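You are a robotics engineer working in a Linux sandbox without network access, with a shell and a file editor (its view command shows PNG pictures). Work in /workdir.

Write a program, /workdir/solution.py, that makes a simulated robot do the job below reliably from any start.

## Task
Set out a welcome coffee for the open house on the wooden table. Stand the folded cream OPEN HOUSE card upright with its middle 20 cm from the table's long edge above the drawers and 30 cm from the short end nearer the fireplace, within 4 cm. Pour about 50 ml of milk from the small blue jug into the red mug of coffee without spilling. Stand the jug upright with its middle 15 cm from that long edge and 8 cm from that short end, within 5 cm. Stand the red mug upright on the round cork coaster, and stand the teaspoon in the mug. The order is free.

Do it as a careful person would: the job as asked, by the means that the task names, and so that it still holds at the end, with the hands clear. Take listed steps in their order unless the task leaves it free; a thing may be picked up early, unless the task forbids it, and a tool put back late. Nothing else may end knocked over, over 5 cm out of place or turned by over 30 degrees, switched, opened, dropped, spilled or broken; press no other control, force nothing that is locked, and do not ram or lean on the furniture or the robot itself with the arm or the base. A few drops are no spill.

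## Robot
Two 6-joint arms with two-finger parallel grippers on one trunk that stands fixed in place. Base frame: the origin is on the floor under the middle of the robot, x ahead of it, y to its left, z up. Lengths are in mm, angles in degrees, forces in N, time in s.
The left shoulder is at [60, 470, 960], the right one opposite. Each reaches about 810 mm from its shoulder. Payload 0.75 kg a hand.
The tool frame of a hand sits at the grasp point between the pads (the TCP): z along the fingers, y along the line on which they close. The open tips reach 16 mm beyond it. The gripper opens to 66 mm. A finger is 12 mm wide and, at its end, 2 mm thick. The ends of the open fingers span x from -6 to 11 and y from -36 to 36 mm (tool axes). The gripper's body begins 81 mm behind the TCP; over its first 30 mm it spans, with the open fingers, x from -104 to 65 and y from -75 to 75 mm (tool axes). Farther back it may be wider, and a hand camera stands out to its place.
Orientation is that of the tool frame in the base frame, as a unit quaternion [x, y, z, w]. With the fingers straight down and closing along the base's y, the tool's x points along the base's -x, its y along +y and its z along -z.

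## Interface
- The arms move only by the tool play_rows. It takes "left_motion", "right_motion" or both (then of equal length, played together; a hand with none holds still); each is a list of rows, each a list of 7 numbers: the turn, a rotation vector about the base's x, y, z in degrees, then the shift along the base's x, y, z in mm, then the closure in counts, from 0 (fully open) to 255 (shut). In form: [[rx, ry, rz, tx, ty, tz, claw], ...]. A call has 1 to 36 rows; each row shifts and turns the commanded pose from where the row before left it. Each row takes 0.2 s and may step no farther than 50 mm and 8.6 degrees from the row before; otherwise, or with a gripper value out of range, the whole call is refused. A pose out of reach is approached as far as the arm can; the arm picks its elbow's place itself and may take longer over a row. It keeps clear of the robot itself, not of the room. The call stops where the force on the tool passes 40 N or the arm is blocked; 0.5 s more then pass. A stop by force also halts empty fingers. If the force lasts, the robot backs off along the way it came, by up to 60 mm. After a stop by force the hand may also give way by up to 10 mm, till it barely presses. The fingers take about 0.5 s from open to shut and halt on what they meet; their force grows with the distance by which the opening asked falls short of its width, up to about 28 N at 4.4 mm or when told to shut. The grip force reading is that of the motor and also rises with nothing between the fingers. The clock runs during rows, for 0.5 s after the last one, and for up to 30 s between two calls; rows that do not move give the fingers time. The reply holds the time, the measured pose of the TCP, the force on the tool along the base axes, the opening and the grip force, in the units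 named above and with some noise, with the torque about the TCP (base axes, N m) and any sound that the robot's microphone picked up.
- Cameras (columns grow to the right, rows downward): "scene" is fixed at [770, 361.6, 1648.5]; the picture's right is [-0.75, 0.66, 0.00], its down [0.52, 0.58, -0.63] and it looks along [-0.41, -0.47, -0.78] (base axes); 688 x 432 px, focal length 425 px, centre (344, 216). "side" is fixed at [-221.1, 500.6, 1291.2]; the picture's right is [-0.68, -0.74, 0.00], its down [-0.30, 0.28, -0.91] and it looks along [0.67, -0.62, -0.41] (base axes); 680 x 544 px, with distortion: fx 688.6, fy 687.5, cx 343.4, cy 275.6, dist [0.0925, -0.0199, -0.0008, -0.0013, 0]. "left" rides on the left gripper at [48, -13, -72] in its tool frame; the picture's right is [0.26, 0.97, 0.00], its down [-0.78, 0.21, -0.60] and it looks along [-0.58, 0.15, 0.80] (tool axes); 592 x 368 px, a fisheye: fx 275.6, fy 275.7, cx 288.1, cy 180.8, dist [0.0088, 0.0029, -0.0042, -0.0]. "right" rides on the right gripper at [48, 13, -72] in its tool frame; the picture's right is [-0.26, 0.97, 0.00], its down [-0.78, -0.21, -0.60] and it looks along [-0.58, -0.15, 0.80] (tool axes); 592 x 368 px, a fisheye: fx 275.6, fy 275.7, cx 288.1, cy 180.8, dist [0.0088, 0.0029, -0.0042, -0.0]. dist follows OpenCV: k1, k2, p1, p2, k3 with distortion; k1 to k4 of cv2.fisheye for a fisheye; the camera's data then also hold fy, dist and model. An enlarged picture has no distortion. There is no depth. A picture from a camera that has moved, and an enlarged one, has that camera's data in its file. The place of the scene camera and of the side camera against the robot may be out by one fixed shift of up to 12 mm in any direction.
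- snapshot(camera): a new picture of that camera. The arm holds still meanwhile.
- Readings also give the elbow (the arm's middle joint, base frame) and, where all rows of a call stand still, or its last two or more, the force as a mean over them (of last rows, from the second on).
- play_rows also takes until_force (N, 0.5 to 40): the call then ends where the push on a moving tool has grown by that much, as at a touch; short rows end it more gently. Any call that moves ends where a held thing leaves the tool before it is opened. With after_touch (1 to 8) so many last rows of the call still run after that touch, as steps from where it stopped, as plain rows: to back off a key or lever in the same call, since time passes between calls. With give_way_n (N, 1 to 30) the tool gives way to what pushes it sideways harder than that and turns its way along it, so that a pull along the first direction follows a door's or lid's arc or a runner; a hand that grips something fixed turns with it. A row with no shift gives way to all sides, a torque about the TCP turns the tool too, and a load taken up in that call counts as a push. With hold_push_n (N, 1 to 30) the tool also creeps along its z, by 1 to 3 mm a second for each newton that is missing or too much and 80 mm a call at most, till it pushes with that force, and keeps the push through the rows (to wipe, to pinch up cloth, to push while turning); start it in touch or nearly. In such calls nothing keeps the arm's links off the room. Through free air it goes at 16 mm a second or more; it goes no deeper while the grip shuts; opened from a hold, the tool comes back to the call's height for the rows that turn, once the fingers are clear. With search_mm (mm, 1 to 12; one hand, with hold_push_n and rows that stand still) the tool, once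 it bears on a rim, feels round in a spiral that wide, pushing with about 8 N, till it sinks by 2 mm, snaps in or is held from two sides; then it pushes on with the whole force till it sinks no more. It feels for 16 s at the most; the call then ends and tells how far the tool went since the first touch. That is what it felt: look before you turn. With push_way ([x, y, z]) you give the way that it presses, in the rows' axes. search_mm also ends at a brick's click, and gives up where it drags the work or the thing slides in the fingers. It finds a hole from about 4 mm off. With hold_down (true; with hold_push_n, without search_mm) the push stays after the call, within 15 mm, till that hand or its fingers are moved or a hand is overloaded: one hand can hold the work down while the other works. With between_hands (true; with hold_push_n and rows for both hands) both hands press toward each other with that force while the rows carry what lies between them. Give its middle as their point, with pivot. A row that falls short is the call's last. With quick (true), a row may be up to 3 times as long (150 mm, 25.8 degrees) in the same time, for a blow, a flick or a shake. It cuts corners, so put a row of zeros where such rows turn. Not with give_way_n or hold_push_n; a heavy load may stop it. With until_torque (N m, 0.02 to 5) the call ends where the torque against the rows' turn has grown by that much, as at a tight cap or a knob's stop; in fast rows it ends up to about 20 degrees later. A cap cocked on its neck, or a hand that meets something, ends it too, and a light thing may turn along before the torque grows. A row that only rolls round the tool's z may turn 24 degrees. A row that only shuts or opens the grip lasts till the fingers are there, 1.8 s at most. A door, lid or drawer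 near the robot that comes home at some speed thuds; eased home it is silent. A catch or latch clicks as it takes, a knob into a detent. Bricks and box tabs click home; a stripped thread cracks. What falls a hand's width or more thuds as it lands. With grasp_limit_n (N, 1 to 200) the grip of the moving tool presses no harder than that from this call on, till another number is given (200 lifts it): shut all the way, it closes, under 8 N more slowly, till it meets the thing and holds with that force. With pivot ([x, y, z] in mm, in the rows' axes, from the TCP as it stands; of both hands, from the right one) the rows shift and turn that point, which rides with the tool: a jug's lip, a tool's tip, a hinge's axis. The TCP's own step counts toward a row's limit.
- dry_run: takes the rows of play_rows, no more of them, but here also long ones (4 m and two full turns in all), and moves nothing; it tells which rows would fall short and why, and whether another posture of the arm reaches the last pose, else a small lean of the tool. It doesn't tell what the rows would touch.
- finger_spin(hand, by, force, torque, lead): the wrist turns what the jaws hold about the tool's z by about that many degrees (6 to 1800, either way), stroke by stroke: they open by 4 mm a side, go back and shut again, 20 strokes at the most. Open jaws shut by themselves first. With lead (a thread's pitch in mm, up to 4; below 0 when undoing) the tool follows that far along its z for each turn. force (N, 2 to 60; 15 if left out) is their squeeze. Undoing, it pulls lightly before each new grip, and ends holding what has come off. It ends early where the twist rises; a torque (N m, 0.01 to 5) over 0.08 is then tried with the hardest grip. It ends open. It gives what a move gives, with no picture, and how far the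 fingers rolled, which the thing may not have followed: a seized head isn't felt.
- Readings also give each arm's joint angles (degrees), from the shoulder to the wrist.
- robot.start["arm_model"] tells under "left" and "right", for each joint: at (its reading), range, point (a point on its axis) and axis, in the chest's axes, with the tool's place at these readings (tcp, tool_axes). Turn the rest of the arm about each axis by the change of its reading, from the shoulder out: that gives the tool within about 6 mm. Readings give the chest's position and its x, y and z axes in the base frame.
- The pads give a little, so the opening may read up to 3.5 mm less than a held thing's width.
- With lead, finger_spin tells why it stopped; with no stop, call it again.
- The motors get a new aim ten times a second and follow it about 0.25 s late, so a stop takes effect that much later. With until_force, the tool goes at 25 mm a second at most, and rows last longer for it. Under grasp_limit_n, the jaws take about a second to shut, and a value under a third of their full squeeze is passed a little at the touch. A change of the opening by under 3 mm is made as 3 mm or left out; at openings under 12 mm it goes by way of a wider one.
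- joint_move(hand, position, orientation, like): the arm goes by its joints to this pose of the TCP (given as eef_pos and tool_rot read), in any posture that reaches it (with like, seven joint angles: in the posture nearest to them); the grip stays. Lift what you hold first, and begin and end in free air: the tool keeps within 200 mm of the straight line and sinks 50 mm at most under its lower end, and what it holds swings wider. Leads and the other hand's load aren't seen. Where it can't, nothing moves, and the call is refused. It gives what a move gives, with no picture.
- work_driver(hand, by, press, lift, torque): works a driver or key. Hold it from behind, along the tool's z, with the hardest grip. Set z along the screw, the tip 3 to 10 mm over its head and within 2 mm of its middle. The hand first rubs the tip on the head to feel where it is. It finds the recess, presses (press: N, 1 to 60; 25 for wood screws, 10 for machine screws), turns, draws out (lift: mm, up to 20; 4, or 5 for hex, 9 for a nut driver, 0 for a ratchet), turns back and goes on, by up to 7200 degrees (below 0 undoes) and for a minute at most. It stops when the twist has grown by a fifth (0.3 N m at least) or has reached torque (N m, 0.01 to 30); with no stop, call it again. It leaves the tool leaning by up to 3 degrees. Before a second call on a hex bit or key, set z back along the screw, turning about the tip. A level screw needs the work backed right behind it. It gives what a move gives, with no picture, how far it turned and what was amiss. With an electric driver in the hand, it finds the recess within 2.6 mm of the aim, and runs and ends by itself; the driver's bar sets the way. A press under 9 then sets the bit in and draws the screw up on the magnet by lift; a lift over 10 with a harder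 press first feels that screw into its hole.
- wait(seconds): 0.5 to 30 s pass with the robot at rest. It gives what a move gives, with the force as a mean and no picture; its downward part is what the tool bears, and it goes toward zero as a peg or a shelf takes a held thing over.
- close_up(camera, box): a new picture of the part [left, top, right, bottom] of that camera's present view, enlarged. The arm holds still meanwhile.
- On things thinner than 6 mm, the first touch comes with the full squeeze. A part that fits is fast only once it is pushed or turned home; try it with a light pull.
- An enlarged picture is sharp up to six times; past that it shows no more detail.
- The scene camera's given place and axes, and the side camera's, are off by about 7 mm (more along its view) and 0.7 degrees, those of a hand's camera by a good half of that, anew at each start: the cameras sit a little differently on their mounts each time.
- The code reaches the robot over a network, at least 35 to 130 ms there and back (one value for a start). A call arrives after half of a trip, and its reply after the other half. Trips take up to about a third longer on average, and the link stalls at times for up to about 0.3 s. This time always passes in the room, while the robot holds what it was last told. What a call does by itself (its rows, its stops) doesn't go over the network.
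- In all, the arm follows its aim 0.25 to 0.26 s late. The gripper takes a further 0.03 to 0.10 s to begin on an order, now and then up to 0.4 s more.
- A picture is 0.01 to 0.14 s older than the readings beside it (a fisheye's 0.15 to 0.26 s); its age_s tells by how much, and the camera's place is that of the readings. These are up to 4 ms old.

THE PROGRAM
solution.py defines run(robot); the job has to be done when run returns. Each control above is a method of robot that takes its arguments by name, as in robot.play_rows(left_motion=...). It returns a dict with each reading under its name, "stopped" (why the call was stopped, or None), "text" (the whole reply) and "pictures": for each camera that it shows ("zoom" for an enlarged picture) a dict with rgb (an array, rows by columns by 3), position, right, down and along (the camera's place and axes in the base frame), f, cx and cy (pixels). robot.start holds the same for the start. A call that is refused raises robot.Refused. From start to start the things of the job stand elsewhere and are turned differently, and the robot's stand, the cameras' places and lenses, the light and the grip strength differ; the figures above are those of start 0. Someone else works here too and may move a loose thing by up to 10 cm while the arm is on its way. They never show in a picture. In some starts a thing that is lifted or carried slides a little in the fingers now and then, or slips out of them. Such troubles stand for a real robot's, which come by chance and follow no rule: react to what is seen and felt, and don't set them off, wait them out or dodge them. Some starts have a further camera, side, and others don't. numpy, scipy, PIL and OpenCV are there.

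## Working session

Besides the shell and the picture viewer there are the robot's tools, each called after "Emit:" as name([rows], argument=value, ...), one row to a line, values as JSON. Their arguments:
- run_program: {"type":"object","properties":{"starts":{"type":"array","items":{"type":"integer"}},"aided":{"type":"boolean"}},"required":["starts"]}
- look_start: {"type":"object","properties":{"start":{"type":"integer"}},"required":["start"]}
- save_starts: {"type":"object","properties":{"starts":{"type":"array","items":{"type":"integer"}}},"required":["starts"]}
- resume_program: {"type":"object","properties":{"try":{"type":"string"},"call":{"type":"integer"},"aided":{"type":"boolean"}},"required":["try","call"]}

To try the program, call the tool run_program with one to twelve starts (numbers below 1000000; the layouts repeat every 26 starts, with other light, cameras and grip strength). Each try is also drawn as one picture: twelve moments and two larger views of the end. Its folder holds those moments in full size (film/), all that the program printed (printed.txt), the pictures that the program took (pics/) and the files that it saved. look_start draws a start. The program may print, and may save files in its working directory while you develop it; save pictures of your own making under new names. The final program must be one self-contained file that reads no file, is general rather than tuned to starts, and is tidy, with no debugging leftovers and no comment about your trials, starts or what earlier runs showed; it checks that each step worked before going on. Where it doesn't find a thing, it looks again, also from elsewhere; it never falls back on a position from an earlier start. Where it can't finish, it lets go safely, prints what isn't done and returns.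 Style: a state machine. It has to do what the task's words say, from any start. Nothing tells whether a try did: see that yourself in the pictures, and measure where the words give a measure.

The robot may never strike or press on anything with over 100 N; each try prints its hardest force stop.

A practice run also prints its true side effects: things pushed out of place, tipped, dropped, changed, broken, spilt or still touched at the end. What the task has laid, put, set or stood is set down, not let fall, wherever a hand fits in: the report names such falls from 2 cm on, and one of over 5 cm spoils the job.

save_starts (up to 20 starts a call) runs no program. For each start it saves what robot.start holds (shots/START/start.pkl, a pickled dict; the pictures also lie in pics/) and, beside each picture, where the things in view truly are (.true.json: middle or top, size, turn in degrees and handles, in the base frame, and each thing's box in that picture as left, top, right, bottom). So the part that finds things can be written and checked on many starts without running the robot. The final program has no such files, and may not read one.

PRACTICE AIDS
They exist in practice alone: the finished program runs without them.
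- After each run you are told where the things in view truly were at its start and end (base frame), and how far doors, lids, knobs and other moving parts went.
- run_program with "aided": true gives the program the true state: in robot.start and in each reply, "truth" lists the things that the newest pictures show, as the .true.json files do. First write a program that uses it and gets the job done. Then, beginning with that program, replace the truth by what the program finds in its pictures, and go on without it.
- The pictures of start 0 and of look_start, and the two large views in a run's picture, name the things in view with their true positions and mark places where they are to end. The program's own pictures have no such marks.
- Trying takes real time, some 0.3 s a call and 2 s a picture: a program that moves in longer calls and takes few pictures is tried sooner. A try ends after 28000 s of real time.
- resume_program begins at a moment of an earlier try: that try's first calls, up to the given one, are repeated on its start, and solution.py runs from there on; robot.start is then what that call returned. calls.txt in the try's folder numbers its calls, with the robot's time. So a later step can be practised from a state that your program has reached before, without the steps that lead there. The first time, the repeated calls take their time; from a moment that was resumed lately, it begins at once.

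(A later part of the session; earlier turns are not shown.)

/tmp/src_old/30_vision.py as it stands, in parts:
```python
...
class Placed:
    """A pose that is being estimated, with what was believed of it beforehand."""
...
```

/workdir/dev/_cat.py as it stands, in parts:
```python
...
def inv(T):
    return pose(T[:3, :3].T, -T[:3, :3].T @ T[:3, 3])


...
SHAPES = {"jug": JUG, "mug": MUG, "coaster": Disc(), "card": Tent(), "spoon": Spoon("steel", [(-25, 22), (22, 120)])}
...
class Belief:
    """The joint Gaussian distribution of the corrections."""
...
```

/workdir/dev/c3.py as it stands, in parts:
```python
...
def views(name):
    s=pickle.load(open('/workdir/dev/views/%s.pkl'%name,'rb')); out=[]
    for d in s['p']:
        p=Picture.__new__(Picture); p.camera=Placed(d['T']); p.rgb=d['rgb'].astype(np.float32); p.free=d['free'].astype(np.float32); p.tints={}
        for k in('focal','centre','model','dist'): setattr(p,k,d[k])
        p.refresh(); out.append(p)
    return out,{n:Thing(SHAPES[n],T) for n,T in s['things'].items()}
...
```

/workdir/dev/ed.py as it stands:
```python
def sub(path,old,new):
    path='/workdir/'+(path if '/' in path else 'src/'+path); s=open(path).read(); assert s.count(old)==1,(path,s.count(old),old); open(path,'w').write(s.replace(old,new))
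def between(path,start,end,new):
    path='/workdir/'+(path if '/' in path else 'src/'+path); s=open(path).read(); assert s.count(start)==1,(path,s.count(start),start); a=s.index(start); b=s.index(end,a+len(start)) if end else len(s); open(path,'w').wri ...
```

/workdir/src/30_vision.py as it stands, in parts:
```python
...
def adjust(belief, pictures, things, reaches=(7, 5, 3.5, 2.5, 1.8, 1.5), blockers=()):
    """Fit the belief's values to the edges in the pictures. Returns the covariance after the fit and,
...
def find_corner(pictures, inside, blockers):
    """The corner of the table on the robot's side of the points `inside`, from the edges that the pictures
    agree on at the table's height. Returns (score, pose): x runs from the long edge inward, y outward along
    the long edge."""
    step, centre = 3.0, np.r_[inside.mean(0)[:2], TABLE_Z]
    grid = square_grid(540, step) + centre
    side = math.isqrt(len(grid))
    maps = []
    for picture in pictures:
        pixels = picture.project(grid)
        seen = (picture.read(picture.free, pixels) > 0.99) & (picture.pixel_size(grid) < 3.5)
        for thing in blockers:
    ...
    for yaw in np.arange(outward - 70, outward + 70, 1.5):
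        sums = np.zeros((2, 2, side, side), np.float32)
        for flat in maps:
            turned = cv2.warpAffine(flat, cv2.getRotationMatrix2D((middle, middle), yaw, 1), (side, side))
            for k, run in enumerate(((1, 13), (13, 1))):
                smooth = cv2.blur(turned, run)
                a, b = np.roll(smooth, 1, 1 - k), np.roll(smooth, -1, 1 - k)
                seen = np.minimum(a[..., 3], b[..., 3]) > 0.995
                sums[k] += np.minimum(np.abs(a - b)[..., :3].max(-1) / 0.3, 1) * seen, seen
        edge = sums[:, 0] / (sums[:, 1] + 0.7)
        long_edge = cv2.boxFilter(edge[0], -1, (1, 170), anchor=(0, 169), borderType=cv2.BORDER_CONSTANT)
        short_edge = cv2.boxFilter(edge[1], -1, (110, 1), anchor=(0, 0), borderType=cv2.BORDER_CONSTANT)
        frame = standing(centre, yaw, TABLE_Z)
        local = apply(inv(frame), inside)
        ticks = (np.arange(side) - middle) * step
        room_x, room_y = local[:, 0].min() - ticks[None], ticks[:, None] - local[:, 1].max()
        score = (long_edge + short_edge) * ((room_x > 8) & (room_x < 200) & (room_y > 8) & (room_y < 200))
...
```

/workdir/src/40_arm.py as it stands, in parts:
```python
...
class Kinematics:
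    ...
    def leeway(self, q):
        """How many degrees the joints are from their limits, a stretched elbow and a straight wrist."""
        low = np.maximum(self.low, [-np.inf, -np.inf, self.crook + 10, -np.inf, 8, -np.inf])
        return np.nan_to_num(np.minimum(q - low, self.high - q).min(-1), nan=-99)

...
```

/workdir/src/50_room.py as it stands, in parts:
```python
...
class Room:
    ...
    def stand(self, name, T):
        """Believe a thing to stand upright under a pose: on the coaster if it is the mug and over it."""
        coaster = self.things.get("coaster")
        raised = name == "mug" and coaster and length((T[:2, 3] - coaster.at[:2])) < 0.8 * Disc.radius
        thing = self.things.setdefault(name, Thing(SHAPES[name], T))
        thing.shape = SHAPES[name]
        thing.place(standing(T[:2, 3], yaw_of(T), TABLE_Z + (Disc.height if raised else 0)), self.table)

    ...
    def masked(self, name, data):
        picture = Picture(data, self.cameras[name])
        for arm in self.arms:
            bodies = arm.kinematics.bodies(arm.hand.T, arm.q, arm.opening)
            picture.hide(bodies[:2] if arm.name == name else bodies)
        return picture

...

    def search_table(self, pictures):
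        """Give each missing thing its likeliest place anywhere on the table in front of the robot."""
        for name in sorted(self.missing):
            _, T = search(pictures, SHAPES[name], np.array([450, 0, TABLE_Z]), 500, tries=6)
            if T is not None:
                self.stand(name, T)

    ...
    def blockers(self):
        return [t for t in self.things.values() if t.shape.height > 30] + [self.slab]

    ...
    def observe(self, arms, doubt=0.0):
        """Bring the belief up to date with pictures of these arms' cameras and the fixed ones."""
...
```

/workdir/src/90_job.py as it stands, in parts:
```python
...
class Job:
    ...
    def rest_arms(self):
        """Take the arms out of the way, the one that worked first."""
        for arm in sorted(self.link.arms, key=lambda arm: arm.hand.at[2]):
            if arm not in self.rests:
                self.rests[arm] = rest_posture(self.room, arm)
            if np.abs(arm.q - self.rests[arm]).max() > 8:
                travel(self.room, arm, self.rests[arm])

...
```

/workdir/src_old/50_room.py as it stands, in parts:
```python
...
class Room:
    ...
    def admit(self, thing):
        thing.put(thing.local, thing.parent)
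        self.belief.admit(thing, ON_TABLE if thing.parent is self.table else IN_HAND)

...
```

```bash
cd /workdir && cat src/90_job.py
```

```text
# ----------------------------------------------------------------------------
# The job: a state machine. Each state is a method that returns the next one.
# ----------------------------------------------------------------------------

# Goals: how far from the long edge and the short end; how far off a thing may be put, and be found afterwards.
Goal = collections.namedtuple("Goal", "measures leeway tolerance")
GOALS = {"card": Goal((200, 300), 22, 32), "jug": Goal((150, 80), 26, 38)}
# The point of a thing that counts as its middle; that of the jug lies a little toward its handle.
MIDDLES = {"card": (0, 0, 0), "jug": (9, 0, 0)}

MILK_ML = 50.0
ML_PER_MM = math.pi * MUG_BORE ** 2 / 1000
ML_PER_DEGREE = 4.0
FIRST_TILT, LAST_TILT = 40.0, 100.0

# The things in their best order, with what has to be found for each.
NEEDS = {"spoon": {"spoon", "mug"}, "card": {"card"}, "mug": {"mug", "coaster"}, "jug": {"jug", "mug"}}
MOST_TRIES = 7
# A plan that costs less than this is taken without looking for another.
EASY = 1.6


class Errand:
    """One thing being moved. `aim` makes its aim from where things are now."""

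    def __init__(self, name, thing, aim, arm, grip, move, way):
        self.name, self.thing, self.aim, self.arm, self.grip = name, thing, aim, arm, grip
        self.move, self.way = move, way
        self.replans = self.setbacks = 0

    @property
    def hold(self):
        """The hand's pose in the frame of the held thing."""
        return inv(self.thing.local)


class Milk:
    """How far the pouring has got. `gauged` is the steepest tilt that the known level accounts for."""

    def __init__(self):
        self.first_level = self.level = self.mug_at = self.side = self.hold = None
        self.tilt = self.steepest = self.gauged = 0.0
        self.lookouts = []

    @property
    def poured(self):
        return 0.0 if self.level is None else (self.level - self.first_level) * ML_PER_MM

    @property
    def enough(self):
        return self.poured > MILK_ML - 6


class Job:
    def __init__(self, robot):
        self.link = Link(robot)
        self.room = Room(self.link)
        self.errand, self.milk = None, Milk()
        self.tries, self.looks = collections.Counter(), collections.Counter()
        self.rests, self.views = {}, []
        self.checked = False

    def run(self):
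        state = self.survey
        while state:
            try:
                state = state()
            except Trouble as trouble:
                print(f"{state.__name__}: {trouble}")
                state = self.recover

    # What is done, and what is aimed at.

    def done(self, name):
        things = self.room.things
        if not NEEDS[name] <= things.keys() - self.room.missing or self.room.corner is None:
            return False
        thing = things[name]
        if name == "spoon":
            return thing.parent is things["mug"]
        if name == "mug":
            return length((thing.at - things["coaster"].at)[:2]) < 12
        off = length(self.room.measures(apply(thing.T, MIDDLES[name])) - GOALS[name].measures)
        return off < GOALS[name].tolerance and (name == "card" or self.milk.enough)

    def grips(self, name):
        if name == "mug":
            return mug_grips(self.milk.level or 0)
        return {"spoon": spoon_grips, "card": card_grips, "jug": jug_grips}[name]()

    def aim(self, name):
        if name == "spoon":
            return dipping(self.room)
        if name == "mug":
            return self.coaster_aim()
        if name == "card" or self.milk.enough or self.milk.steepest >= LAST_TILT:
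            return self.goal_aim(name)
        mug = self.room.things["mug"]
        costs = self.side_costs(mug.T) / 4
        if self.errand and self.milk.side is not None:
            costs = costs + np.abs(wrap(SIDES - self.milk.side)) / 60
        return pouring(mug.at, costs, then=self.goal_aim("jug"))

    def goal_aim(self, name):
        goal, poses, costs = GOALS[name], [], []
        offsets = np.vstack([np.zeros(3), circle(goal.leeway / 2, 0, 4), circle(goal.leeway, 0, 8)])
        for offset, yaw in itertools.product(offsets, range(0, 360, 15)):
            poses.append(standing(self.room.spot(*goal.measures) + offset - rot_z(yaw) @ MIDDLES[name], yaw, TABLE_Z))
            costs.append(0.6 * (length(offset) / goal.leeway) ** 2)
        return setting(self.room, name, poses, costs)

    def side_costs(self, mug):
        """What it costs to pour from each side of a mug in this pose."""
        leaning = bearing(self.room.things["spoon"].local[:3, 0]) if self.done("spoon") else 0
        beyond = self.room.beyond_free_area(np.array([tilted_jug(mug[:3, 3], side, 0)[:3, 3] for side in SIDES]))
        return beside_cost(SIDES - yaw_of(mug)) + beside_cost(SIDES - yaw_of(mug) - leaning) + beyond / 20

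    def coaster_aim(self):
        """The mug goes on the coaster turned so that the jug can get at it and past it."""
        room, yaws = self.room, np.arange(0, 360, 15)
        coaster, jug = room.things["coaster"], room.things.get("jug")
        poses = [standing(coaster.at, yaw, TABLE_Z + Disc.height) for yaw in yaws]
        costs = beside_cost(yaws - bearing(room.spot(*GOALS["jug"].measures) - coaster.at)) / 8
        if jug and not self.milk.enough:
            pour = pouring(poses[0][:3, 3], 0 * SIDES, then=None)
            for k, T in enumerate(poses):
                pour.costs = self.side_costs(T)
                costs[k] += 3 * min(prospects(room, jug.T[None], jug_grips(), pour)[0], 3)
        return setting(room, "mug", poses, costs - costs.min(), support=coaster)

    def aside_aim(self, name, onward=False, clear_of=None):
        """Some free spot near by: one from which the thing can go on to its goal, or one away from another thing."""
        room = self.room
        spots = [room.spot(u, v) for u, v in itertools.product(*(np.arange(55, end + 1, 35) for end in room.free_area))]
        poses = np.array([standing(spot, yaw, TABLE_Z) for spot in spots for yaw in range(0, 360, 30)])
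        costs = np.linalg.norm(poses[:, :2, 3] - room.things[name].at[:2], axis=1) / 400
        if onward:
            costs = costs + prospects(room, poses, self.grips(name), self.aim(name))
        if clear_of is not None:
            costs = costs + 3 * shortfall(np.linalg.norm(poses[:, :2, 3] - clear_of[:2], axis=1), 110, 220)
        return setting(room, name, poses, costs)

    def plan(self, name, aim, **options):
        """The cheapest errand that takes a thing to an aim: (cost, errand)."""
        thing, aim = self.room.things[name], functools.partial(aim, name, **options)
        cost, choice = plan_pick(self.room, thing, self.grips(name), aim())
        return cost, choice and Errand(name, thing, aim, *choice)

    def after(self, errand):
        """Suppose an errand to be done."""
        aim = errand.aim()
        return self.room.supposing(errand.name, aim.then.moves[0, -1] if aim.then else aim.moves[errand.move, -1])

    def plan_to_goal(self, name):
        """Take a thing to its goal, or to a stop from which that is easier: (cost of all stages, first errand)."""
        direct = self.plan(name, self.aim)
        if direct[0] < EASY or name == "spoon":
            return direct
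        cost, errand = self.plan(name, self.aside_aim, onward=True)
        if cost < direct[0]:
            with self.after(errand):
                cost += 0.3 + self.tries[name] + self.plan(name, self.aim)[0]
        return min(direct, (cost, errand), key=first)

    def next_errand(self, waiting):
        """Go on with the first waiting thing that can be moved. If that is hard, see whether it gets easier with
        another thing at its goal or set aside."""
        for name in waiting:
            best, at = self.plan_to_goal(name), self.room.things[name].at
            others = [other for other in ("mug", "jug", "card") if other != name and self.may_try(other)]
            helps = [(0.2, other, self.aim, {}) for other in others if other in waiting]
            helps += [(1.0 + self.tries[other], other, self.aside_aim, {"onward": True, "clear_of": at}) for other in others]
            for extra, other, aim, options in helps:
                if best[0] > EASY + extra:
                    cost, errand = self.plan(other, aim, **options)
                    if errand:
                        with self.after(errand):
                            best = min(best, (extra + max(0, cost - EASY) + self.plan_to_goal(name)[0], errand), key=first)
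            if best[0] < np.inf:
                return best[1]
        return None

    def may_try(self, name):
        return NEEDS[name] <= self.room.things.keys() and self.tries[name] < MOST_TRIES

    # Steps that several states share.

    def rest_arms(self):
        """Take the arms out of the way, the one that worked first."""
        for arm in sorted(self.link.arms, key=lambda arm: arm.hand.at[2]):
            if arm not in self.rests:
                self.rests[arm] = rest_posture(self.room, arm)
            if np.abs(arm.q - self.rests[arm]).max() > 8:
                travel(self.room, arm, self.rests[arm])

    def holds(self):
        least, most = self.errand.grip.widths
        return least <= self.errand.arm.opening <= most

    def watch(self):
        """Look at the held thing and all else, with the other hand too if it is posted by the mug."""
        arm = self.errand.arm
        self.room.observe([arm, arm.other] if self.milk.side is not None else [arm])
        if not self.holds():
            raise Trouble(f"the {self.errand.name} is no longer held")

    def read_level(self):
        """Measure the level in the mug; False if it is not to be seen."""
        milk = self.milk
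        rise = 6 + 2 * (milk.steepest - milk.gauged) * ML_PER_DEGREE / ML_PER_MM
        bounds = (35, 80) if milk.level is None else (milk.level - 1.5, milk.level + rise)
        level = self.room.level(self.errand.arm.other, *bounds)
        if level is not None:
            milk.first_level, milk.level, milk.gauged = milk.first_level or level, level, milk.steepest
        return level is not None

    # The states.

    def survey(self):
        """Find the things, and learn where the hands and cameras truly are by looking at them from several sides."""
        room = self.room
        room.search_table([room.masked("scene", room.lenses["scene"])])
        self.rest_arms()
        room.observe([])
        if room.missing:
            room.search_table([room.picture("scene")])
            room.observe([])
        self.rests.clear()
        for arm in self.link.arms:
            views, pictures = unlike_views(arm, room.middle + 20 * UP, 4), []
            for q in views[::-1]:
                travel(room, arm, q)
                pictures.append(room.picture(arm.name))
                if len(pictures) >= 3 and room.calibrate_mount(arm, pictures):
                    break
            for q in views:
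                travel(room, arm, q)
                self.views.append(room.observe([arm], doubt=10)[0])
            self.rest_arms()
        return self.inspect

    def inspect(self):
        """With the hands out of the way, see where everything is."""
        self.errand = self.milk.side = None
        self.rest_arms()
        self.room.observe([])
        return self.search if self.room.missing else self.choose

    def search(self):
        """Look for a missing thing from another side."""
        room = self.room
        name = min(room.missing)
        self.looks[name] += 1
        if self.looks[name] > 6:
            print(f"the {name} is not to be found")
            room.forget(name)
        else:
            where = room.things[name].at if name in room.things and self.looks[name] < 4 else room.middle
            self.look_from_elsewhere(where, self.looks[name])
            if name in room.missing:
                room.search_table([self.views[-1], room.picture("scene")])
                self.look_from_elsewhere(where, self.looks[name])
        for found in self.looks.keys() & room.sighted:
            del self.looks[found]
        return self.search if room.missing else self.choose

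    def look_from_elsewhere(self, where, turn):
        """Observe a place through the camera of the nearer arm, from one of several viewpoints."""
        arm = min(self.link.arms, key=lambda arm: length(arm.kinematics.shoulder - where))
        if np.abs(arm.other.q - self.rests[arm.other]).max() > 8:
            self.rest_arms()
        views = unlike_views(arm, where + 20 * UP, 4)
        if views:
            travel(self.room, arm, views[turn % len(views)])
        self.views.append(self.room.observe([arm])[0])

    def find_table(self):
        """Find the corner of the table from which the goals are measured."""
        room = self.room
        self.tries["table"] += 1
        if not room.things or self.tries["table"] > 3:
            print("the table's corner is not to be found")
            return self.finish
        pictures = self.views + [room.picture(name) for name in room.fixed]
        if not room.fix_corner(pictures, [goal.measures for goal in GOALS.values()]):
            for turn in range(3):
                self.look_from_elsewhere(room.middle + 90 * heading(120 * turn + 40 * self.tries["table"]), turn)
        return self.choose

    def choose(self):
        """Decide what to move next, and with which arm and grip."""
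        room = self.room
        self.rest_arms()
        if room.corner is None:
            return self.find_table
        waiting = [name for name in NEEDS if self.may_try(name) and not self.done(name)]
        if not waiting:
            return self.finish if self.checked else self.check
        self.errand, self.checked = self.next_errand(waiting), False
        if self.errand is None:
            print("no way is found to move the", " or the ".join(waiting))
            return self.finish
        self.tries[self.errand.name] += 1
        return self.post_lookout if self.errand.aim().then else self.approach

    def check(self):
        """Before ending, look from near by at whatever the fixed cameras have not confirmed."""
        self.checked = True
        self.room.missing |= self.room.things.keys() - self.room.sighted - {"coaster"}
        return self.search if self.room.missing else self.choose

    def post_lookout(self):
        """Put the free hand where its camera sees into the mug all through the pouring, and read the level."""
        room, errand, milk = self.room, self.errand, self.milk
        arm, held, aim = errand.arm, errand.grip.held, errand.aim()
        tilts, milk.side = aim.moves[errand.move], SIDES[errand.move]
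        _, (_, onward) = aim.then.plan(room, arm, errand.thing, errand.grip, tilts[0])
        hands = np.array([backed(errand.thing.T @ held, HOVER)] + [T @ held for T in (*errand.way, *tilts, *onward)])
        screens = [cloud for T in tilts[4:6] for cloud in pouring_screens(arm, T, held, room.things["mug"])]
        busy = swept(arm, [arm.q, *arm.solve(hands)])
        travel(room, arm.other, lookout(room, arm.other, busy, screens, milk.lookouts))
        milk.lookouts.append(bearing(arm.other.camera.at - room.things["mug"].at))
        room.observe([arm.other])
        if not self.read_level():
            raise Trouble("the level in the mug is not to be seen")
        return self.approach

    def approach(self):
        """Bring the open fingers round the thing, looking again at each stage."""
        room, errand = self.room, self.errand
        arm, thing, grip = errand.arm, errand.thing, errand.grip
        layout, sighted = room.layout(), False
        above = 4 * UP * (errand.name == "spoon")
        arm.set_fingers(grip.opening)
        travel(room, arm, arm.solve(backed(thing.T @ grip.T, HOVER)))
        for distance, speed in ((25, 60), (0, 30), (0, 15)):
            room.observe([arm])
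            sighted |= errand.name in room.sighted
            if room.missing or room.changed_since(layout, 14):
                print("things are not where they were")
                return self.withdraw
            aim = shifted(backed(thing.T @ grip.T, distance), above)
            if length((aim - arm.hand.T)[:3, 3]) > 1.5:
                arm.go([aim], speed, within=1.2)
        if not sighted:
            raise Trouble(f"the {errand.name} is not seen between the fingers")
        return self.grasp

    def grasp(self):
        errand = self.errand
        arm, thing, grip = errand.arm, errand.thing, errand.grip
        if errand.name == "spoon":
            press = min(1.5 + self.tries["spoon"], 5)
            arm.go([shifted(thing.T @ grip.T, -press * UP)], 15, learn=False)
        arm.set_fingers(0, grip.force)
        if not self.holds():
            arm.set_fingers(grip.opening, grip.force)
            raise Trouble(f"the fingers missed the {errand.name}")
        thing.place(thing.T @ grip.T @ inv(grip.held), arm.hand)
        arm.load = thing
        if errand.name == "spoon":
            thing.shape = HELD_SPOON
        return self.lift

    def lift(self):
        arm = self.errand.arm
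        arm.go([shifted(arm.hand.T, LIFT * UP)], 25, within=2)
        self.watch()
        return self.carry

    def carry(self):
        """Take the held thing to where its move begins; plan anew if it slips or something is moved meanwhile."""
        room, errand = self.room, self.errand
        arm, thing, aim = errand.arm, errand.thing, errand.aim()
        errand.replans += 1
        _, choice = aim.plan(room, arm, thing, errand.grip._replace(held=errand.hold), thing.T)
        if choice is None or errand.replans > 8:
            raise Trouble(f"there is no way on for the {errand.name}")
        errand.move, way = choice
        layout = room.layout()
        for leg in (way[:2], way[2:]) if aim.level else [None]:
            if leg:
                arm.go([T @ errand.hold for T in leg], 60, within=2)
            else:
                rise = TABLE_Z + 70 - thing.cloud[:, 2].min()
                if rise > 0 and arm.leeway(shifted(arm.hand.T, rise * UP)) > 0:
                    arm.go([shifted(arm.hand.T, rise * UP)], 80)
                travel(room, arm, arm.solve(aim.moves[errand.move, 0] @ errand.hold))
            self.watch()
            if room.changed_since(layout, 9):
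                return self.carry
        if aim.then:
            self.milk.mug_at, self.milk.side, self.milk.hold = room.things["mug"].at, SIDES[errand.move], errand.hold
            return self.pour
        return self.lower

    def pour(self):
        """Tilt the jug one step further, as far as the level in the mug allows, and let the milk run."""
        errand, milk = self.errand, self.milk
        if milk.tilt:
            tilt = milk.steepest + np.clip(0.85 * (MILK_ML - milk.poured) / ML_PER_DEGREE, 1, 5)
        else:
            tilt = max(FIRST_TILT, milk.steepest - 5)
        tilts = [t for t in TILTS if milk.tilt <= t < tilt] + [tilt]
        milk.tilt, milk.steepest = tilt, max(milk.steepest, tilt)
        errand.arm.go([tilted_jug(milk.mug_at, milk.side, t) @ errand.hold for t in tilts], 25, within=2)
        self.link.call("wait", seconds=2)
        self.watch()
        milk.steepest = max(milk.steepest, lean(errand.thing.T) - 1)
        if milk.steepest > milk.gauged:
            errand.replans = 0
            if not self.read_level():
                return self.straighten
        mug_moved = length(self.room.things["mug"].at - milk.mug_at) > 7
        return self.straighten if milk.poured > MILK_ML - 2.5 or milk.steepest >= LAST_TILT or mug_moved else self.pour

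    def straighten(self):
        """Tilt the jug back, and see how much is in the mug."""
        errand, milk = self.errand, self.milk
        poses = [tilted_jug(milk.mug_at, milk.side, t) for t in TILTS[::-1] if t < milk.tilt]
        way = [T @ errand.hold for T in poses]
        if errand.arm.straight([errand.arm.hand.T, *way], leeway=0) is None:
            way = [T @ milk.hold for T in poses]
        errand.arm.go(way, 35, within=2)
        milk.tilt = 0.0
        self.watch()
        if not self.read_level() and not milk.enough:
            raise Trouble("the level in the mug is not to be seen")
        return self.carry

    def lower(self):
        """Lower the held thing until it rests."""
        errand = self.errand
        *above, end = errand.aim().moves[errand.move]
        errand.arm.go([above[0] @ errand.hold], 30, within=1.5)
        errand.arm.go([T @ errand.hold for T in (*above[1:], shifted(end, 6 * UP))], 45, within=1.5)
        for press in (2, 4, 6):
            errand.arm.go([shifted(end, -press * UP) @ errand.hold], 15, learn=False)
            self.watch()
            if errand.thing.at[2] < end[2, 3] + 3:
                break
        return self.release

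    def release(self):
        """Open the fingers, and expect the thing right under where it was held."""
        room, errand = self.room, self.errand
        errand.arm.set_fingers(errand.grip.opening, errand.grip.force)
        errand.arm.load, self.milk.tilt = None, 0.0
        if self.is_spoon_over_mug():
            room.dip(bearing((inv(room.things["mug"].T) @ errand.thing.T)[:3, 0]), 31)
        else:
            room.stand(errand.name, errand.thing.T)
        room.missing.add(errand.name)
        return self.withdraw

    def is_spoon_over_mug(self):
        if self.errand.name != "spoon":
            return False
        return length((apply(self.errand.thing.T, Spoon.tip) - self.room.things["mug"].at)[:2]) < MUG_BORE + 3

    def withdraw(self):
        """Draw the hand back along its fingers, and look at what it leaves."""
        arm = self.errand.arm
        for distance in (HOVER, HOVER / 2):
            if arm.straight([arm.hand.T, backed(arm.hand.T, distance)], leeway=-3) is not None:
                arm.go([backed(arm.hand.T, distance)], 40)
                break
        self.room.observe([arm])
        return self.inspect

    def recover(self):
        """After trouble, get the hand empty by the safest means that is left."""
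        errand = self.errand
        if errand is None:
            self.tries["looking"] += 1
            return self.inspect if self.tries["looking"] < 4 else self.report
        errand.setbacks += 1
        if errand.arm.load is None:
            return self.withdraw if errand.setbacks < 3 else self.inspect
        if errand.setbacks > 7:
            return self.report
        if not self.holds() or errand.setbacks > 5 or self.is_spoon_over_mug() and errand.thing.at[2] < TABLE_Z + 50:
            return self.release
        errand.aim, errand.replans = functools.partial(self.aside_aim, errand.name), 0
        if errand.setbacks > 3:
            return self.sink
        return self.straighten if self.milk.tilt else self.carry

    def sink(self):
        """The last resort with a held thing: straight down with it."""
        arm = self.errand.arm
        arm.go([shifted(arm.hand.T, (TABLE_Z - 1 - self.errand.thing.cloud[:, 2].min()) * UP)], 20, learn=False)
        return self.release

    def finish(self):
        self.errand = None
        self.rest_arms()
        return self.report

    def report(self):
        """Say what isn't done."""
        wants = {"card": "the card does not stand at its place", "mug": "the mug does not stand on the coaster",
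                 "spoon": "the spoon does not stand in the mug", "jug": "the jug has not poured and gone to its place"}
        undone = [want for name, want in wants.items() if not self.done(name)]
        print("Not done: " + "; ".join(undone) if undone else "The coffee is set out", f"({self.milk.poured:.0f} ml of milk)")


def run(robot):
    Job(robot).run()
```

```bash
cd /workdir && cat dev/hooks.py dev/c3.py dev/p3.py dev/replay.py dev/show.sh dev/ed.py; ls dev
```

```text
# ======================= development hooks (never in the final program) =======================
import pickle, time, traceback, os
np.set_printoptions(precision=1, suppress=True, linewidth=220)
NAMES={'jug':'milk jug','mug':'mug','card':'open house sign','coaster':'coaster','spoon':'teaspoon'}
class H: n=0; t=0.0; truth={}; log=None; calls=[]; job=None; dumps=True; record=True; out='.'; cpu=0; stop=None
def say(*a):
    if H.log is None: H.log=open(H.out+'/log.txt','w')
    print('[%3d %5.0f]'%(H.n,H.t),*a,file=H.log,flush=True)
def true_pose(n,t):
    c=np.array(t['centre']); y=t['yaw']
    if n=='mug': c=c-18.6*heading(y)
    if n=='jug': c=c-18.9*heading(y)
    if n=='spoon': c=c+48*heading(y); y+=180
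    return standing(c,y,t['foot_top_z'][0])
def draw(pic,things,mask=True):
    im=np.clip(pic.rgb[:,:,::-1],0,255).astype(np.uint8).copy()
    if mask: im[pic.free<0.5]=im[pic.free<0.5]*0.85+[25,0,25]
    for t in things:
        for k,p,n in t.outline(pic.eye):
            u=np.round(pic.project(p)).astype(int); ok=(u>=0).all(1)&(u[:,0]<im.shape[1])&(u[:,1]<im.shape[0])
            im[u[ok,1],u[ok,0]]=(0,255,0)
    return im
def dump(pics,things,tag=''):
    if not H.dumps or not pics: return
    ims=[draw(p,things) for p in pics]; h=max(i.shape[0] for i in ims)
    cv2.imwrite(H.out+'/v%03d%s.jpg'%(H.n,tag),np.hstack([np.pad(i,((0,h-i.shape[0]),(0,0),(0,0))) for i in ims]))
def errs(room):
    out=''
    for n,t in room.things.items():
        if NAMES[n] in H.truth and t.parent is room.table:
            T=true_pose(n,H.truth[NAMES[n]]); out+=' %s(%.0f %.0f %.0f)'%(n[:3],*(t.at-T[:3,3])[:2],wrap((t.yaw-bearing(T[:3,0]))*360/max(t.shape.turns,1))*t.shape.turns/360)
    return out
def _pack(reply):
    r={k:v for k,v in reply.items() if k!='pictures'}
    r['pictures']={c:{**d,'rgb':cv2.imencode('.png',np.asarray(d['rgb'],np.uint8),[cv2.IMWRITE_PNG_COMPRESSION,1])[1]} for c,d in (reply.get('pictures') or {}).items()}
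    return r
def _rec(x):
    with open('calls.pkl','ab') as f: pickle.dump(x,f)
class _Spy:
    def __init__(s,robot):
        s._r=robot; s.start=robot.start; s.Refused=robot.Refused
        if H.record: _rec(('start',{},_pack(robot.start)))
        s._see(robot.start)
    def _see(s,reply):
        H.t=reply.get('t',H.t)
        for t in reply.get('truth') or []:
            if 'centre' in t: H.truth[t['name']]=t
    def __getattr__(s,control):
        def call(**a):
            try: reply=getattr(s._r,control)(**a)
            except s.Refused as e:
                H.record and _rec((control,a,str(e))); say('REFUSED',control,e); raise
            H.n+=1; s._see(reply)
            if H.record: _rec((control,a,_pack(reply)))
            extra=[k for k in reply if 'sound' in k or 'heard' in k]
            if reply.get('stopped') or extra or 'out of reach' in reply['text']: say('REPLY',control,reply.get('stopped'),[(k,reply[k]) for k in extra],reply['text'][:200] if 'out of reach' in reply['text'] else '')
            return reply
        return call
def _wrap(owner,name):
    old=getattr(owner,name) if owner is not None else globals()[name]
    def deco(f):
        @functools.wraps(old)
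        def new(*a,**k): return f(old,*a,**k)
        if owner is None: globals()[name]=new
        else: setattr(owner,name,new)
    return deco
def _state(old,job):
    e=job.errand; say('==',old.__name__,e.name if e else '','cpu %.0f'%(time.process_time()-H.cpu))
    try: return old(job)
    except Trouble as t: say('TROUBLE',t); raise
for _n in 'survey inspect search find_table choose check post_lookout approach grasp lift carry pour straighten lower release withdraw recover sink finish report'.split():
    if hasattr(Job,_n): _wrap(Job,_n)(_state)
@_wrap(None,'adjust')
def _(old,belief,pictures,things,*a,**k):
    cov,shares=old(belief,pictures,things,*a,**k); H.shares=dict(zip(things,shares)); return cov,shares
@_wrap(Room,'fit')
def _(old,room,pictures):
    cov,v=old(room,pictures)
    say('  fit',' '.join('%s%s:%s'%(n[:3],{True:'+',False:'!',None:'?'}[v[n]],','.join('%.1f/%.1f'%tuple(x) for x in H.shares[room.things[n]].sum(0))) for n in v)); return cov,v
@_wrap(Room,'observe')
def _(old,room,arms,*a,**k):
    before={n:t.local for n,t in room.things.items()}
    pics=old(room,arms,*a,**k); dump(pics,room.things.values())
    held=''.join(' HELD %s slid %s lean %.1f low %.1f w %.1f'%(n,twist_between(before[n],t.local),lean(t.T),t.cloud[:,2].min()-TABLE_Z,arm.opening) for n,t in room.things.items() for arm in room.arms if t.parent is arm.hand)
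    say('  obs',''.join(a.name[0] for a in arms),errs(room),'hand',*[a.hand.value for a in arms],held,'missing %s'%room.missing if room.missing else ''); return pics
@_wrap(Room,'seek')
def _(old,room,name,pictures):
    t=room.things[name]; T=t.T; s0=sum(agreement(p,t,np.zeros((1,6)))[0] for p in pictures); r=old(room,name,pictures)
    say('  seek',name,r,'%.2f -> %.2f'%(s0,sum(agreement(p,t,np.zeros((1,6)))[0] for p in pictures)),twist_between(T,t.T)); return r
@_wrap(Room,'seek_spoon_in_mug')
def _(old,room,pictures):
    old(room,pictures); s=room.things.get('spoon')
    if s is not None and s.shape is DIPPED_SPOON:
        say('  dipped turn %.0f slope %.0f'%(bearing(s.local[:3,0]),90-lean(s.local)),np.array([100*agreement(p,s,np.zeros((1,6)),slack=1.5)[0] for p in pictures]),'spoon' in room.sighted)
@_wrap(Room,'calibrate_mount')
def _(old,room,arm,pictures):
    r=old(room,arm,pictures); say('  mount',arm.name,r,arm.camera.value,list(H.shares.values())[0][...,0].ravel()); return r
@_wrap(None,'find_corner')
def _(old,pictures,inside,blockers):
    t0=time.process_time(); score,T=old(pictures,inside,blockers); out=''
    if T is not None:
        out='at %s yaw %.1f'%(T[:2,3],yaw_of(T))
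        c=H.job.room.things.get('coaster')
        if c: out+=' coaster at %s'%(apply(inv(T),c.at)[:2]*[1,-1])
    say('  corner %.2f'%score,out,'%d pictures %.0f s'%(len(pictures),time.process_time()-t0)); return score,T
@_wrap(None,'waterline')
def _(old,picture,mug,blockers):
    s=old(picture,mug,blockers); H.lev.append((picture,s)); return s
@_wrap(Room,'level')
def _(old,room,arm,low,high):
    H.lev=[]; level=None
    try: level=old(room,arm,low,high); return level
    finally:
        say('  level',level and round(level,2),'in %.1f..%.1f'%(low,high),' '.join('%.1f:%.2f'%(LEVELS[s.argmax()],s.max()) for p,s in H.lev),'tilt %.1f'%H.job.milk.tilt); dump([p for p,s in H.lev],[],'lev')
@_wrap(Job,'next_errand')
def _(old,job,waiting):
    t0=time.process_time(); e=old(job,waiting)
    if e: say('  errand',e.name,e.arm.name,e.aim.func.__name__,'hand lean %.0f'%(180-lean(e.grip.T)),'at',e.grip.T[:3,3],'leeway %.0f'%e.arm.leeway(e.thing.T@e.grip.T),'move',e.move,'%.0f s'%(time.process_time()-t0))
    return e
@_wrap(Job,'__init__')
def _(old,job,robot):
    H.job=job; old(job,robot)
@_wrap(Arm,'set_fingers')
def _(old,arm,*a,**k):
    old(arm,*a,**k); say('  fingers',a,'->',arm.opening)
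@_wrap(Arm,'go')
def _(old,arm,poses,*a,**k):
    n=H.n; old(arm,poses,*a,**k); say('  go %d calls, off'%(H.n-n),twist_between(poses[-1],arm.hand.T),'lead',arm.lead[:,1:3].T.ravel())
@_wrap(None,'run')
def _(old,robot):
    H.cpu=time.process_time()
    try: old(_Spy(robot))
    except Exception as e:
        if type(e).__name__!='Halt': say('CRASH',traceback.format_exc())
        raise
    finally:
        job=H.job
        if job and job.room.corner is not None:
            say('END poured %.1f'%job.milk.poured,' '.join('%s%s'%(n,job.room.measures(t.at)) for n,t in job.room.things.items()))
from lib import *
from lay import table_of
def views(name):
    s=pickle.load(open('/workdir/dev/views/%s.pkl'%name,'rb')); out=[]
    for d in s['p']:
        p=Picture.__new__(Picture); p.camera=Placed(d['T']); p.rgb=d['rgb'].astype(np.float32); p.free=d['free'].astype(np.float32); p.tints={}
        for k in('focal','centre','model','dist'): setattr(p,k,d[k])
        p.refresh(); out.append(p)
    return out,{n:Thing(SHAPES[n],T) for n,T in s['things'].items()}
def scan(pictures, inside, blockers, mode):
    step, centre = 3.0, np.r_[inside.mean(0)[:2], TABLE_Z]
    grid = square_grid(540, step) + centre
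    side = math.isqrt(len(grid))
    maps = []
    for picture in pictures:
        pixels = picture.project(grid)
        seen = (picture.read(picture.free, pixels) > 0.99) & (picture.pixel_size(grid) < 3.5)
        for thing in blockers:
            shadow = thing.cloud
            share = (picture.eye[2] - TABLE_Z) / np.maximum(picture.eye[2] - shadow[:, 2:], 10)
            shadow = (picture.eye + (shadow - picture.eye) * share - grid[0])[:, :2] / step
            seen &= cv2.fillConvexPoly(np.ones((side, side), np.uint8), cv2.convexHull(shadow.astype(np.int32)), 0).ravel() > 0
        colour = np.log(picture.read(picture.rgb, pixels) + 15)
        maps.append(np.column_stack([colour, seen]).astype(np.float32).reshape(side, side, 4))
    out, middle = [], (side - 1) / 2
    outward = bearing(centre)
    for yaw in np.arange(outward - 70, outward + 70, 1.5):
        sums = np.zeros((2, 2, side, side), np.float32)
        for flat in maps:
            turned = cv2.warpAffine(flat, cv2.getRotationMatrix2D((middle, middle), yaw, 1), (side, side))
            for k, run in enumerate(((1, 13), (13, 1))):
                smooth = cv2.blur(turned, run)
                a, b = np.roll(smooth, 1, 1 - k), np.roll(smooth, -1, 1 - k)
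                seen = np.minimum(a[..., 3], b[..., 3]) > 0.995
                d=np.abs(a-b); d=np.maximum(np.maximum(d[...,0],d[...,1]),d[...,2])
                sums[k] += np.minimum(d / mode, 1) * seen, seen
        edge = sums[:, 0] / (sums[:, 1] + 0.7)
        long_edge = cv2.boxFilter(edge[0], -1, (1, 170), anchor=(0, 169), borderType=cv2.BORDER_CONSTANT)
        short_edge = cv2.boxFilter(edge[1], -1, (110, 1), anchor=(0, 0), borderType=cv2.BORDER_CONSTANT)
        frame = standing(centre, yaw, TABLE_Z)
        local = apply(inv(frame), inside); robot=apply(inv(frame),np.zeros(3))
        ticks = (np.arange(side) - middle) * step
        room_x, room_y = local[:, 0].min() - ticks[None], ticks[:, None] - local[:, 1].max()
        score = (long_edge + short_edge) * ((room_x > 8) & (room_x < 200) & (room_y > 8) & (room_y < 200))
        for k in range(4):
            row, column = np.unravel_index(score.argmax(), score.shape)
            out.append((score.max(),long_edge[row,column],short_edge[row,column],frame @ pose(None, [ticks[column], ticks[row], 0]),ticks[column]-robot[0]))
            score[max(0,row-5):row+6,max(0,column-5):column+6]=0
    return out
if __name__=='__main__':
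  for f in sorted(glob.glob('/workdir/dev/views/*.pkl'))[int(sys.argv[2])::2]:
    name=os.path.basename(f)[:-4]; i=int(name.split('start')[1]); P,th=views(name); c,yaw=table_of(i%26); tt=true_things(i)
    t0=time.time(); out=scan(P,np.array([t.at for t in tt.values()]),[th[n] for n in('mug','jug','card')]+[Thing(Slab(),np.eye(4))],float(sys.argv[1])); t0=time.time()-t0
    off=lambda o:np.linalg.norm(apply(o[3],[[200,-300,0],[150,-80,0]])-apply(standing(c,yaw,760),[[200,-300,0],[150,-80,0]]),axis=1).max()
    out.sort(key=lambda o:-o[0]); f=lambda o:'%.2f (%.2f+%.2f) off %.0f yaw %.0f robot %.0f'%(*o[:3],off(o),yaw_of(o[3])-yaw,o[4])
    print(name,'%.0fs'%t0,'| true',f([o for o in out if off(o)<15][0]),'| false',f([o for o in out if off(o)>25][0]),'| false outside',f([o for o in out if off(o)>25 and o[4]>100][0]))
"""offline: plan the whole job on true layouts"""
from lib import *
from lay import table_of
class F:
    def __init__(s,st): s.start=st
def setup(st,rng=None):
    job=Job(F(start_of(st))); room=job.room
    for n,t in true_things(st).items(): room.stand(n,t.T)
    room.missing=set(); c,yaw=table_of(st); room.corner=standing(c,yaw,760)
    places=np.array([t.at for t in room.things.values()]); room.free_area=np.maximum([200,300],[0,room.measures(places)[:,1].max()])
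    if rng is not None:
        for _ in range(500):
            n=rng.choice(list(room.things)); t=room.things[n]; T=shifted(t.T,rng.uniform(50,100)*heading(rng.uniform(0,360))); tr=Thing(t.shape,T); m=room.measures(tr.cloud)
            if m.min()>0 and m[:,0].max()<280 and min(clearance(tr.cloud,[o for o in room.things.values() if o is not t]),clearance(np.vstack([o.cloud for o in room.things.values() if o is not t]),[tr]))>12:
                room.stand(n,T); print('   moved',n,room.measures(T[:3,3])); break
    for arm in job.link.arms: arm.joints.read=rest_posture(room,arm)
    return job
def simulate(st,rng=None):
    job=setup(st,rng); room=job.room; out='%2d'%st; t0=time.time()
    P=job.plan; costs={}
    def plan(name,aim,**k):
        c,e=P(name,aim,**k)
        if e: e.cost=c
        return c,e
    job.plan=plan
    for _ in range(9):
        waiting=[n for n in NEEDS if job.may_try(n) and not job.done(n)]
        if not waiting: break
        e=job.next_errand(waiting)
        if e is None: out+=' STUCK %s'%waiting; break
        job.tries[e.name]+=1; aim=e.aim(); move=aim.moves[e.move]
        out+=' | %s %s %.1f'%(e.name[:3],e.arm.name[0],e.cost)
        if e.way: out+=' h%.0f'%(apply(e.way[1],e.thing.shape.cloud)[:,2].min()-760)
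        if e.name=='card': out+=' lean%.0f/%.0f'%(180-lean(e.grip.T),length(twist_between(e.grip.T,e.grip.held)[:3]))
        if e.aim.func==job.aside_aim: out+=' ASIDE'
        if aim.then:
            out+=' side%d'%SIDES[e.move]; c,(k,way)=aim.then.plan(room,e.arm,e.thing,e.grip,move[0]); end=aim.then.moves[k,-1]; job.milk.first_level,job.milk.level=59,71.6
            out+=' off%.0f'%length(room.measures(apply(end,MIDDLES['jug']))-(150,80)); room.stand('jug',end)
        elif e.name=='spoon': T=inv(room.things['mug'].T)@move[-1]; room.dip(bearing(T[:3,0]),31); out+=' b%.0f'%bearing(T[:3,0])
        else:
            room.stand(e.name,move[-1])
            if e.name=='card': out+=' off%.0f'%length(room.measures(move[-1][:3,3])-(200,300))
    print(out,'t%.0f'%(time.time()-t0),flush=True)
if __name__=='__main__':
    seed=int(sys.argv[2]) if len(sys.argv)>2 else None
    for st in eval(sys.argv[1]): simulate(st,seed and np.random.default_rng(seed*100+st))
"""replay a recorded try offline: replay(dir, stop) -> module with H.job; solution = current src (+hooks) or the run's own"""
import pickle, types, sys, glob, os, cv2, numpy as np
class Halt(Exception): pass
class Refused(Exception): pass
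def unpack(r):
    r=dict(r); r['pictures']={c:{**d,'rgb':cv2.imdecode(d['rgb'],1)} for c,d in r['pictures'].items()}; return r
def load_calls(d):
    out=[]
    with open(d+'/calls.pkl','rb') as f:
        while True:
            try: out.append(pickle.load(f))
            except EOFError: return out[0] if isinstance(out[0],list) else out
class Fake:
    Refused=Refused
    def __init__(s,calls,stop): s.calls=calls; s.k=0; s.stop=stop; s.start=unpack(calls[0][2])
    def __getattr__(s,control):
        def call(**a):
            if s.k+1>=len(s.calls) or s.stop is not None and s.k>=s.stop: raise Halt('stop at %d'%s.k)
            c,args,reply=s.calls[s.k+1]
            if c!=control or args.get('camera')!=a.get('camera'): raise Halt('diverged at %d: %s %s, recorded %s %s'%(s.k+1,control,a.get('camera'),c,args.get('camera')))
            s.k+=1
            if isinstance(reply,str): raise Refused(reply)
            return unpack(reply)
        return call
def module(d=None):
    src=open(d+'/solution.py').read() if d else ''.join(open(f).read() for f in sorted(glob.glob('/workdir/src/*.py')))+open('/workdir/dev/hooks.py').read()
    m=types.ModuleType('sol'); sys.modules['sol']=m; os.makedirs('/tmp/rp',exist_ok=True); name='/tmp/rp/sol%d.py'%os.getpid(); open(name,'w').write(src); exec(compile(src,name,'exec'),m.__dict__); return m
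def replay(d,stop=None,own=True,dumps=False,prepare=None):
    m=module(d if own else None); m.H.record=False; m.H.dumps=dumps; m.H.out='/tmp/rp'
    m.fake=Fake(load_calls(d),stop)
    if prepare: prepare(m)
    try: m.run(m.fake)
    except Halt as e: print(e); m.tb=e.__traceback__
    return m
def frames(m):
    tb=m.tb; out={}
    while tb: out[tb.tb_frame.f_code.co_name]=tb.tb_frame.f_locals; tb=tb.tb_next
    return out
#!/bin/bash
# show.sh dir from to : compact log
awk -v a=${2:-0} -v b=${3:-99999} '{n=substr($0,2)+0; if(n>=a&&n<=b)print}' /workdir/runs/$1/log.txt | grep -v "${4:-^$}" | sed 's/ hand \(\[[^]]*\] *\)*/ /; s/ lead \[[^]]*\]//; s/  */ /g; s/\[ /[/g; s/ \]/]/g' | cut -c1-210
def sub(path,old,new):
    path='/workdir/'+(path if '/' in path else 'src/'+path); s=open(path).read(); assert s.count(old)==1,(path,s.count(old),old); open(path,'w').write(s.replace(old,new))
def between(path,start,end,new):
    path='/workdir/'+(path if '/' in path else 'src/'+path); s=open(path).read(); assert s.count(start)==1,(path,s.count(start),start); a=s.index(start); b=s.index(end,a+len(start)) if end else len(s); open(path,'w').write(s[:a]+new+s[b:])
_cat.py
base.py
c1.py
c2.py
c3.py
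calls.pkl
common.py
data.py
dbg.py
e1.py
e10.py
e2.py
e3.py
e4.py
e5.py
e6.py
e7.py
e8.py
e9.py
ed.py
exp_common.py
fing.py
fit0.py
herr.pkl
herr.py
herr2.py
hooks.py
lay.py
lev.py
lev2.py
lib.py
log.txt
m1.png
m2.png
m_jug.png
m_mug.png
mont.py
o0.txt
o1.txt
o2.txt
p1.py
p2.py
p3.py
p4.py
p5.py
p6.py
plot.py
q1.py
q2.py
q3.py
q4.py
q5.py
q6.py
q7.py
q8.py
q9.py
replay.py
s1.py
s2.py
s3.py
shape.py
shape2.py
show.sh
summ.py
t1.py
t2.py
t3.py
t4.py
views
z1.py
```

```bash
cd /workdir && cat > /tmp/e1.py <<'EOF'
import sys; sys.path.insert(0,'/workdir/dev')
from ed import *
# corner
sub('30_vision.py','''    for yaw in np.arange(outward - 70, outward + 70, 1.5):''','''    for yaw in np.arange(outward - 60, outward + 60, 1.0):''')
sub('30_vision.py','''                sums[k] += np.minimum(np.abs(a - b)[..., :3].max(-1) / 0.3, 1) * seen, seen''',
'''                change = functools.reduce(np.maximum, cv2.split(cv2.absdiff(a, b))[:3])
                sums[k] += np.minimum(change / 0.3, 1) * seen, seen''')
sub('30_vision.py','''        score = (long_edge + short_edge) * ((room_x > 8) & (room_x < 200) & (room_y > 8) & (room_y < 200))
''','''        facing = ticks[None] - inv(frame)[0, 3] > 150
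        score = (long_edge + short_edge) * (facing & (room_x > 8) & (room_x < 200) & (room_y > 8) & (room_y < 200))
''')
sub('30_vision.py','''    """The corner of the table on the robot's side of the points `inside`, from the edges that the pictures
    agree on at the table's height. Returns (score, pose): x runs from the long edge inward, y outward along
    the long edge."""''','''    """The corner of the table near the points `inside`, from the edges that the pictures agree on at the table's
    height; the long edge faces the robot. Returns (score, pose): x runs from the long edge inward, y outward along
    the long edge."""''')
# elbow
sub('40_arm.py','self.crook + 10','self.crook + 36')
# survey
sub('50_room.py','''    def search_table(self, pictures):
        """Give each missing thing its likeliest place anywhere on the table in front of the robot."""
        for name in sorted(self.missing):
''','''    def keep(self, picture):
        """Tie a picture of a hand's camera to the table for later use."""
        picture.camera = Placed(inv(self.table.T) @ picture.T, self.table)
        return picture

    def register(self, picture):
        """Fit the place of a kept picture to the things as they are now believed to stand."""
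        belief = Belief()
        belief.admit(picture.camera, [0.5, 0.5, 0.5, 5, 5, 5])
        adjust(belief, [picture], [t for name, t in self.things.items() if name not in self.missing], blockers=self.blockers())

    def search_table(self, pictures, names):
        """Give each of these things its likeliest place anywhere on the table in front of the robot."""
        for name in sorted(names):
''')
sub('50_room.py','''            if T is not None:
                self.stand(name, T)

    def fix_corner''','''            if T is not None:
                self.stand(name, T)
                self.missing.add(name)

    def fix_corner''')
between('90_job.py','''        room = self.room
        room.search_table([room.masked("scene", room.lenses["scene"])])''','''        self.rests.clear()''','''        room, bulky = self.room, SHAPES.keys() - {"spoon"}
        room.search_table([room.masked("scene", room.lenses["scene"])], bulky)
        self.rest_arms()
        room.observe([])
        if room.missing & bulky:
            room.search_table([room.picture("scene")], room.missing & bulky)
            room.observe([])
''')
sub('90_job.py','''                self.views.append(room.observe([arm], doubt=10)[0])
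            self.rest_arms()
''','''                self.views.append(room.keep(room.observe([arm], doubt=10)[0]))
            self.rest_arms()
        for picture in self.views:
            room.register(picture)
        room.search_table(self.views + [room.picture(name) for name in room.fixed], SHAPES)
''')
sub('90_job.py','room.search_table([self.views[-1], room.picture("scene")])','room.search_table([self.views[-1], room.picture("scene")], room.missing)')
sub('90_job.py','self.views.append(self.room.observe([arm])[0])','self.views.append(self.room.keep(self.room.observe([arm])[0]))')
EOF
python /tmp/e1.py && cat dev/lib.py dev/lay.py dev/c2.py | head -120; ls dev/views runs
```

```text
import glob, os, sys, pickle, json, time
_src=''.join(open(f).read() for f in sorted(glob.glob('/workdir/src/*.py')))
open('/workdir/dev/_cat.py','w').write(_src) if not os.path.exists('/workdir/dev/_cat.py') or open('/workdir/dev/_cat.py').read()!=_src else None
from _cat import *
from data import *
from mont import mont
np.set_printoptions(precision=1,suppress=True,linewidth=200)
NAMES={'jug':'milk jug','mug':'mug','card':'open house sign','coaster':'coaster','spoon':'teaspoon'}
def true_pose(n,t):
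    c=np.array(t['centre']); y=t['yaw']
    if n=='mug': c=c-18.6*heading(y)
    if n=='jug': c=c-18.9*heading(y)
    if n=='spoon': c=c+48*heading(y); y+=180
    return standing(c,y,t['foot_top_z'][0])
def true_things(start):
    th=truth0(start); return {n:Thing(SHAPES[n],true_pose(n,th[m])) for n,m in NAMES.items()}
def draw(pic,things,scale=1,crop=None,mask=True):
    im=np.clip(pic.rgb[:,:,::-1],0,255).astype(np.uint8).copy()
    if mask: im[pic.free<0.5]=im[pic.free<0.5]*0.8+[40,0,40]
    im=cv2.resize(im,None,fx=scale,fy=scale,interpolation=cv2.INTER_CUBIC)
    for t in things:
        for k,p,n in t.outline(pic.eye):
            if not len(p): continue
            for u in (pic.project(p)+.5)*scale-.5:
                x,y=np.round(u).astype(int)
                if 0<=x<im.shape[1] and 0<=y<im.shape[0]: im[y:y+1+(scale>1),x:x+1+(scale>1)]=(0,255,0)
    return im
from scipy.spatial.transform import Rotation
def readT(r,h): return pose(Rotation.from_quat(r[h+'_tool_rot']).as_matrix(), r[h+'_eef_pos'])
def readq(r,h): return np.array(r[h+'_joint angles'])[[0,1,3,4,5,6]]
def start_of(i): return pickle.load(open(f'/workdir/shots/{i}/start.pkl','rb'))
from lib import *
def table_of(i):
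    th=truth0(i); tt=true_things(i); yaw=th['coaster']['yaw']
    c=tt['coaster'].at-190*heading(yaw)-180*heading(yaw-90); c[2]=760
    return c,yaw
if __name__=='__main__':
  for i in range(26):
    tt=true_things(i); c,yaw=table_of(i)
    uv=lambda t:((t.at-c)@heading(yaw),(t.at-c)@heading(yaw-90),wrap(t.yaw-yaw))
    print('%2d'%i,'%3.0f'%yaw,'c(%3.0f,%4.0f)'%tuple(c[:2]),' '.join('%s(%3.0f,%4.0f,%4.0f|%3.0f,%3.0f)'%(n[:3],*tt[n].at[:2],tt[n].yaw,*uv(tt[n])[:2]) for n in tt if n!='coaster'))
"""save the survey views of runs"""
import sys; sys.path.insert(0,'/workdir/dev')
from replay import *
for name in sys.argv[1:]:
    d='/workdir/runs/'+name; store={}
    def prep(m):
        def fc(pictures,inside,blockers):
            store['p']=[dict(rgb=np.clip(p.rgb,0,255).round().astype(np.uint8),free=p.free.astype(np.uint8),T=p.T,focal=p.focal,centre=p.centre,model=p.model,dist=p.dist) for p in pictures]
            store['things']={n:t.T for n,t in m.H.job.room.things.items()}; raise Halt('corner')
        m.find_corner=fc
    try: m=replay(d,None,own=True,prepare=prep)
    except Exception as e: print(name,'failed',repr(e)[:80]); continue
    if store: pickle.dump(store,open('/workdir/dev/views/%s.pkl'%name,'wb')); print(name,len(store['p']))
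dev/views:
018_start1.pkl
020_start52.pkl
020_start54.pkl
020_start57.pkl
020_start59.pkl
020_start63.pkl
020_start68.pkl

runs:
003_start2
004_start15
004_start22
005_start11
005_start27
005_start3
005_start37
005_start4
005_start7
006_start13
006_start14
007_start3
007_start7
008_start5
009_start5
010_start5
011_start2
012_start5
013_start5
014_start12
014_start2
014_start5
015_start12
015_start2
015_start5
016_start5
017_start5
018_start1
019_start1
019_start2
020_start52
020_start54
020_start57
020_start59
020_start63
020_start68
```

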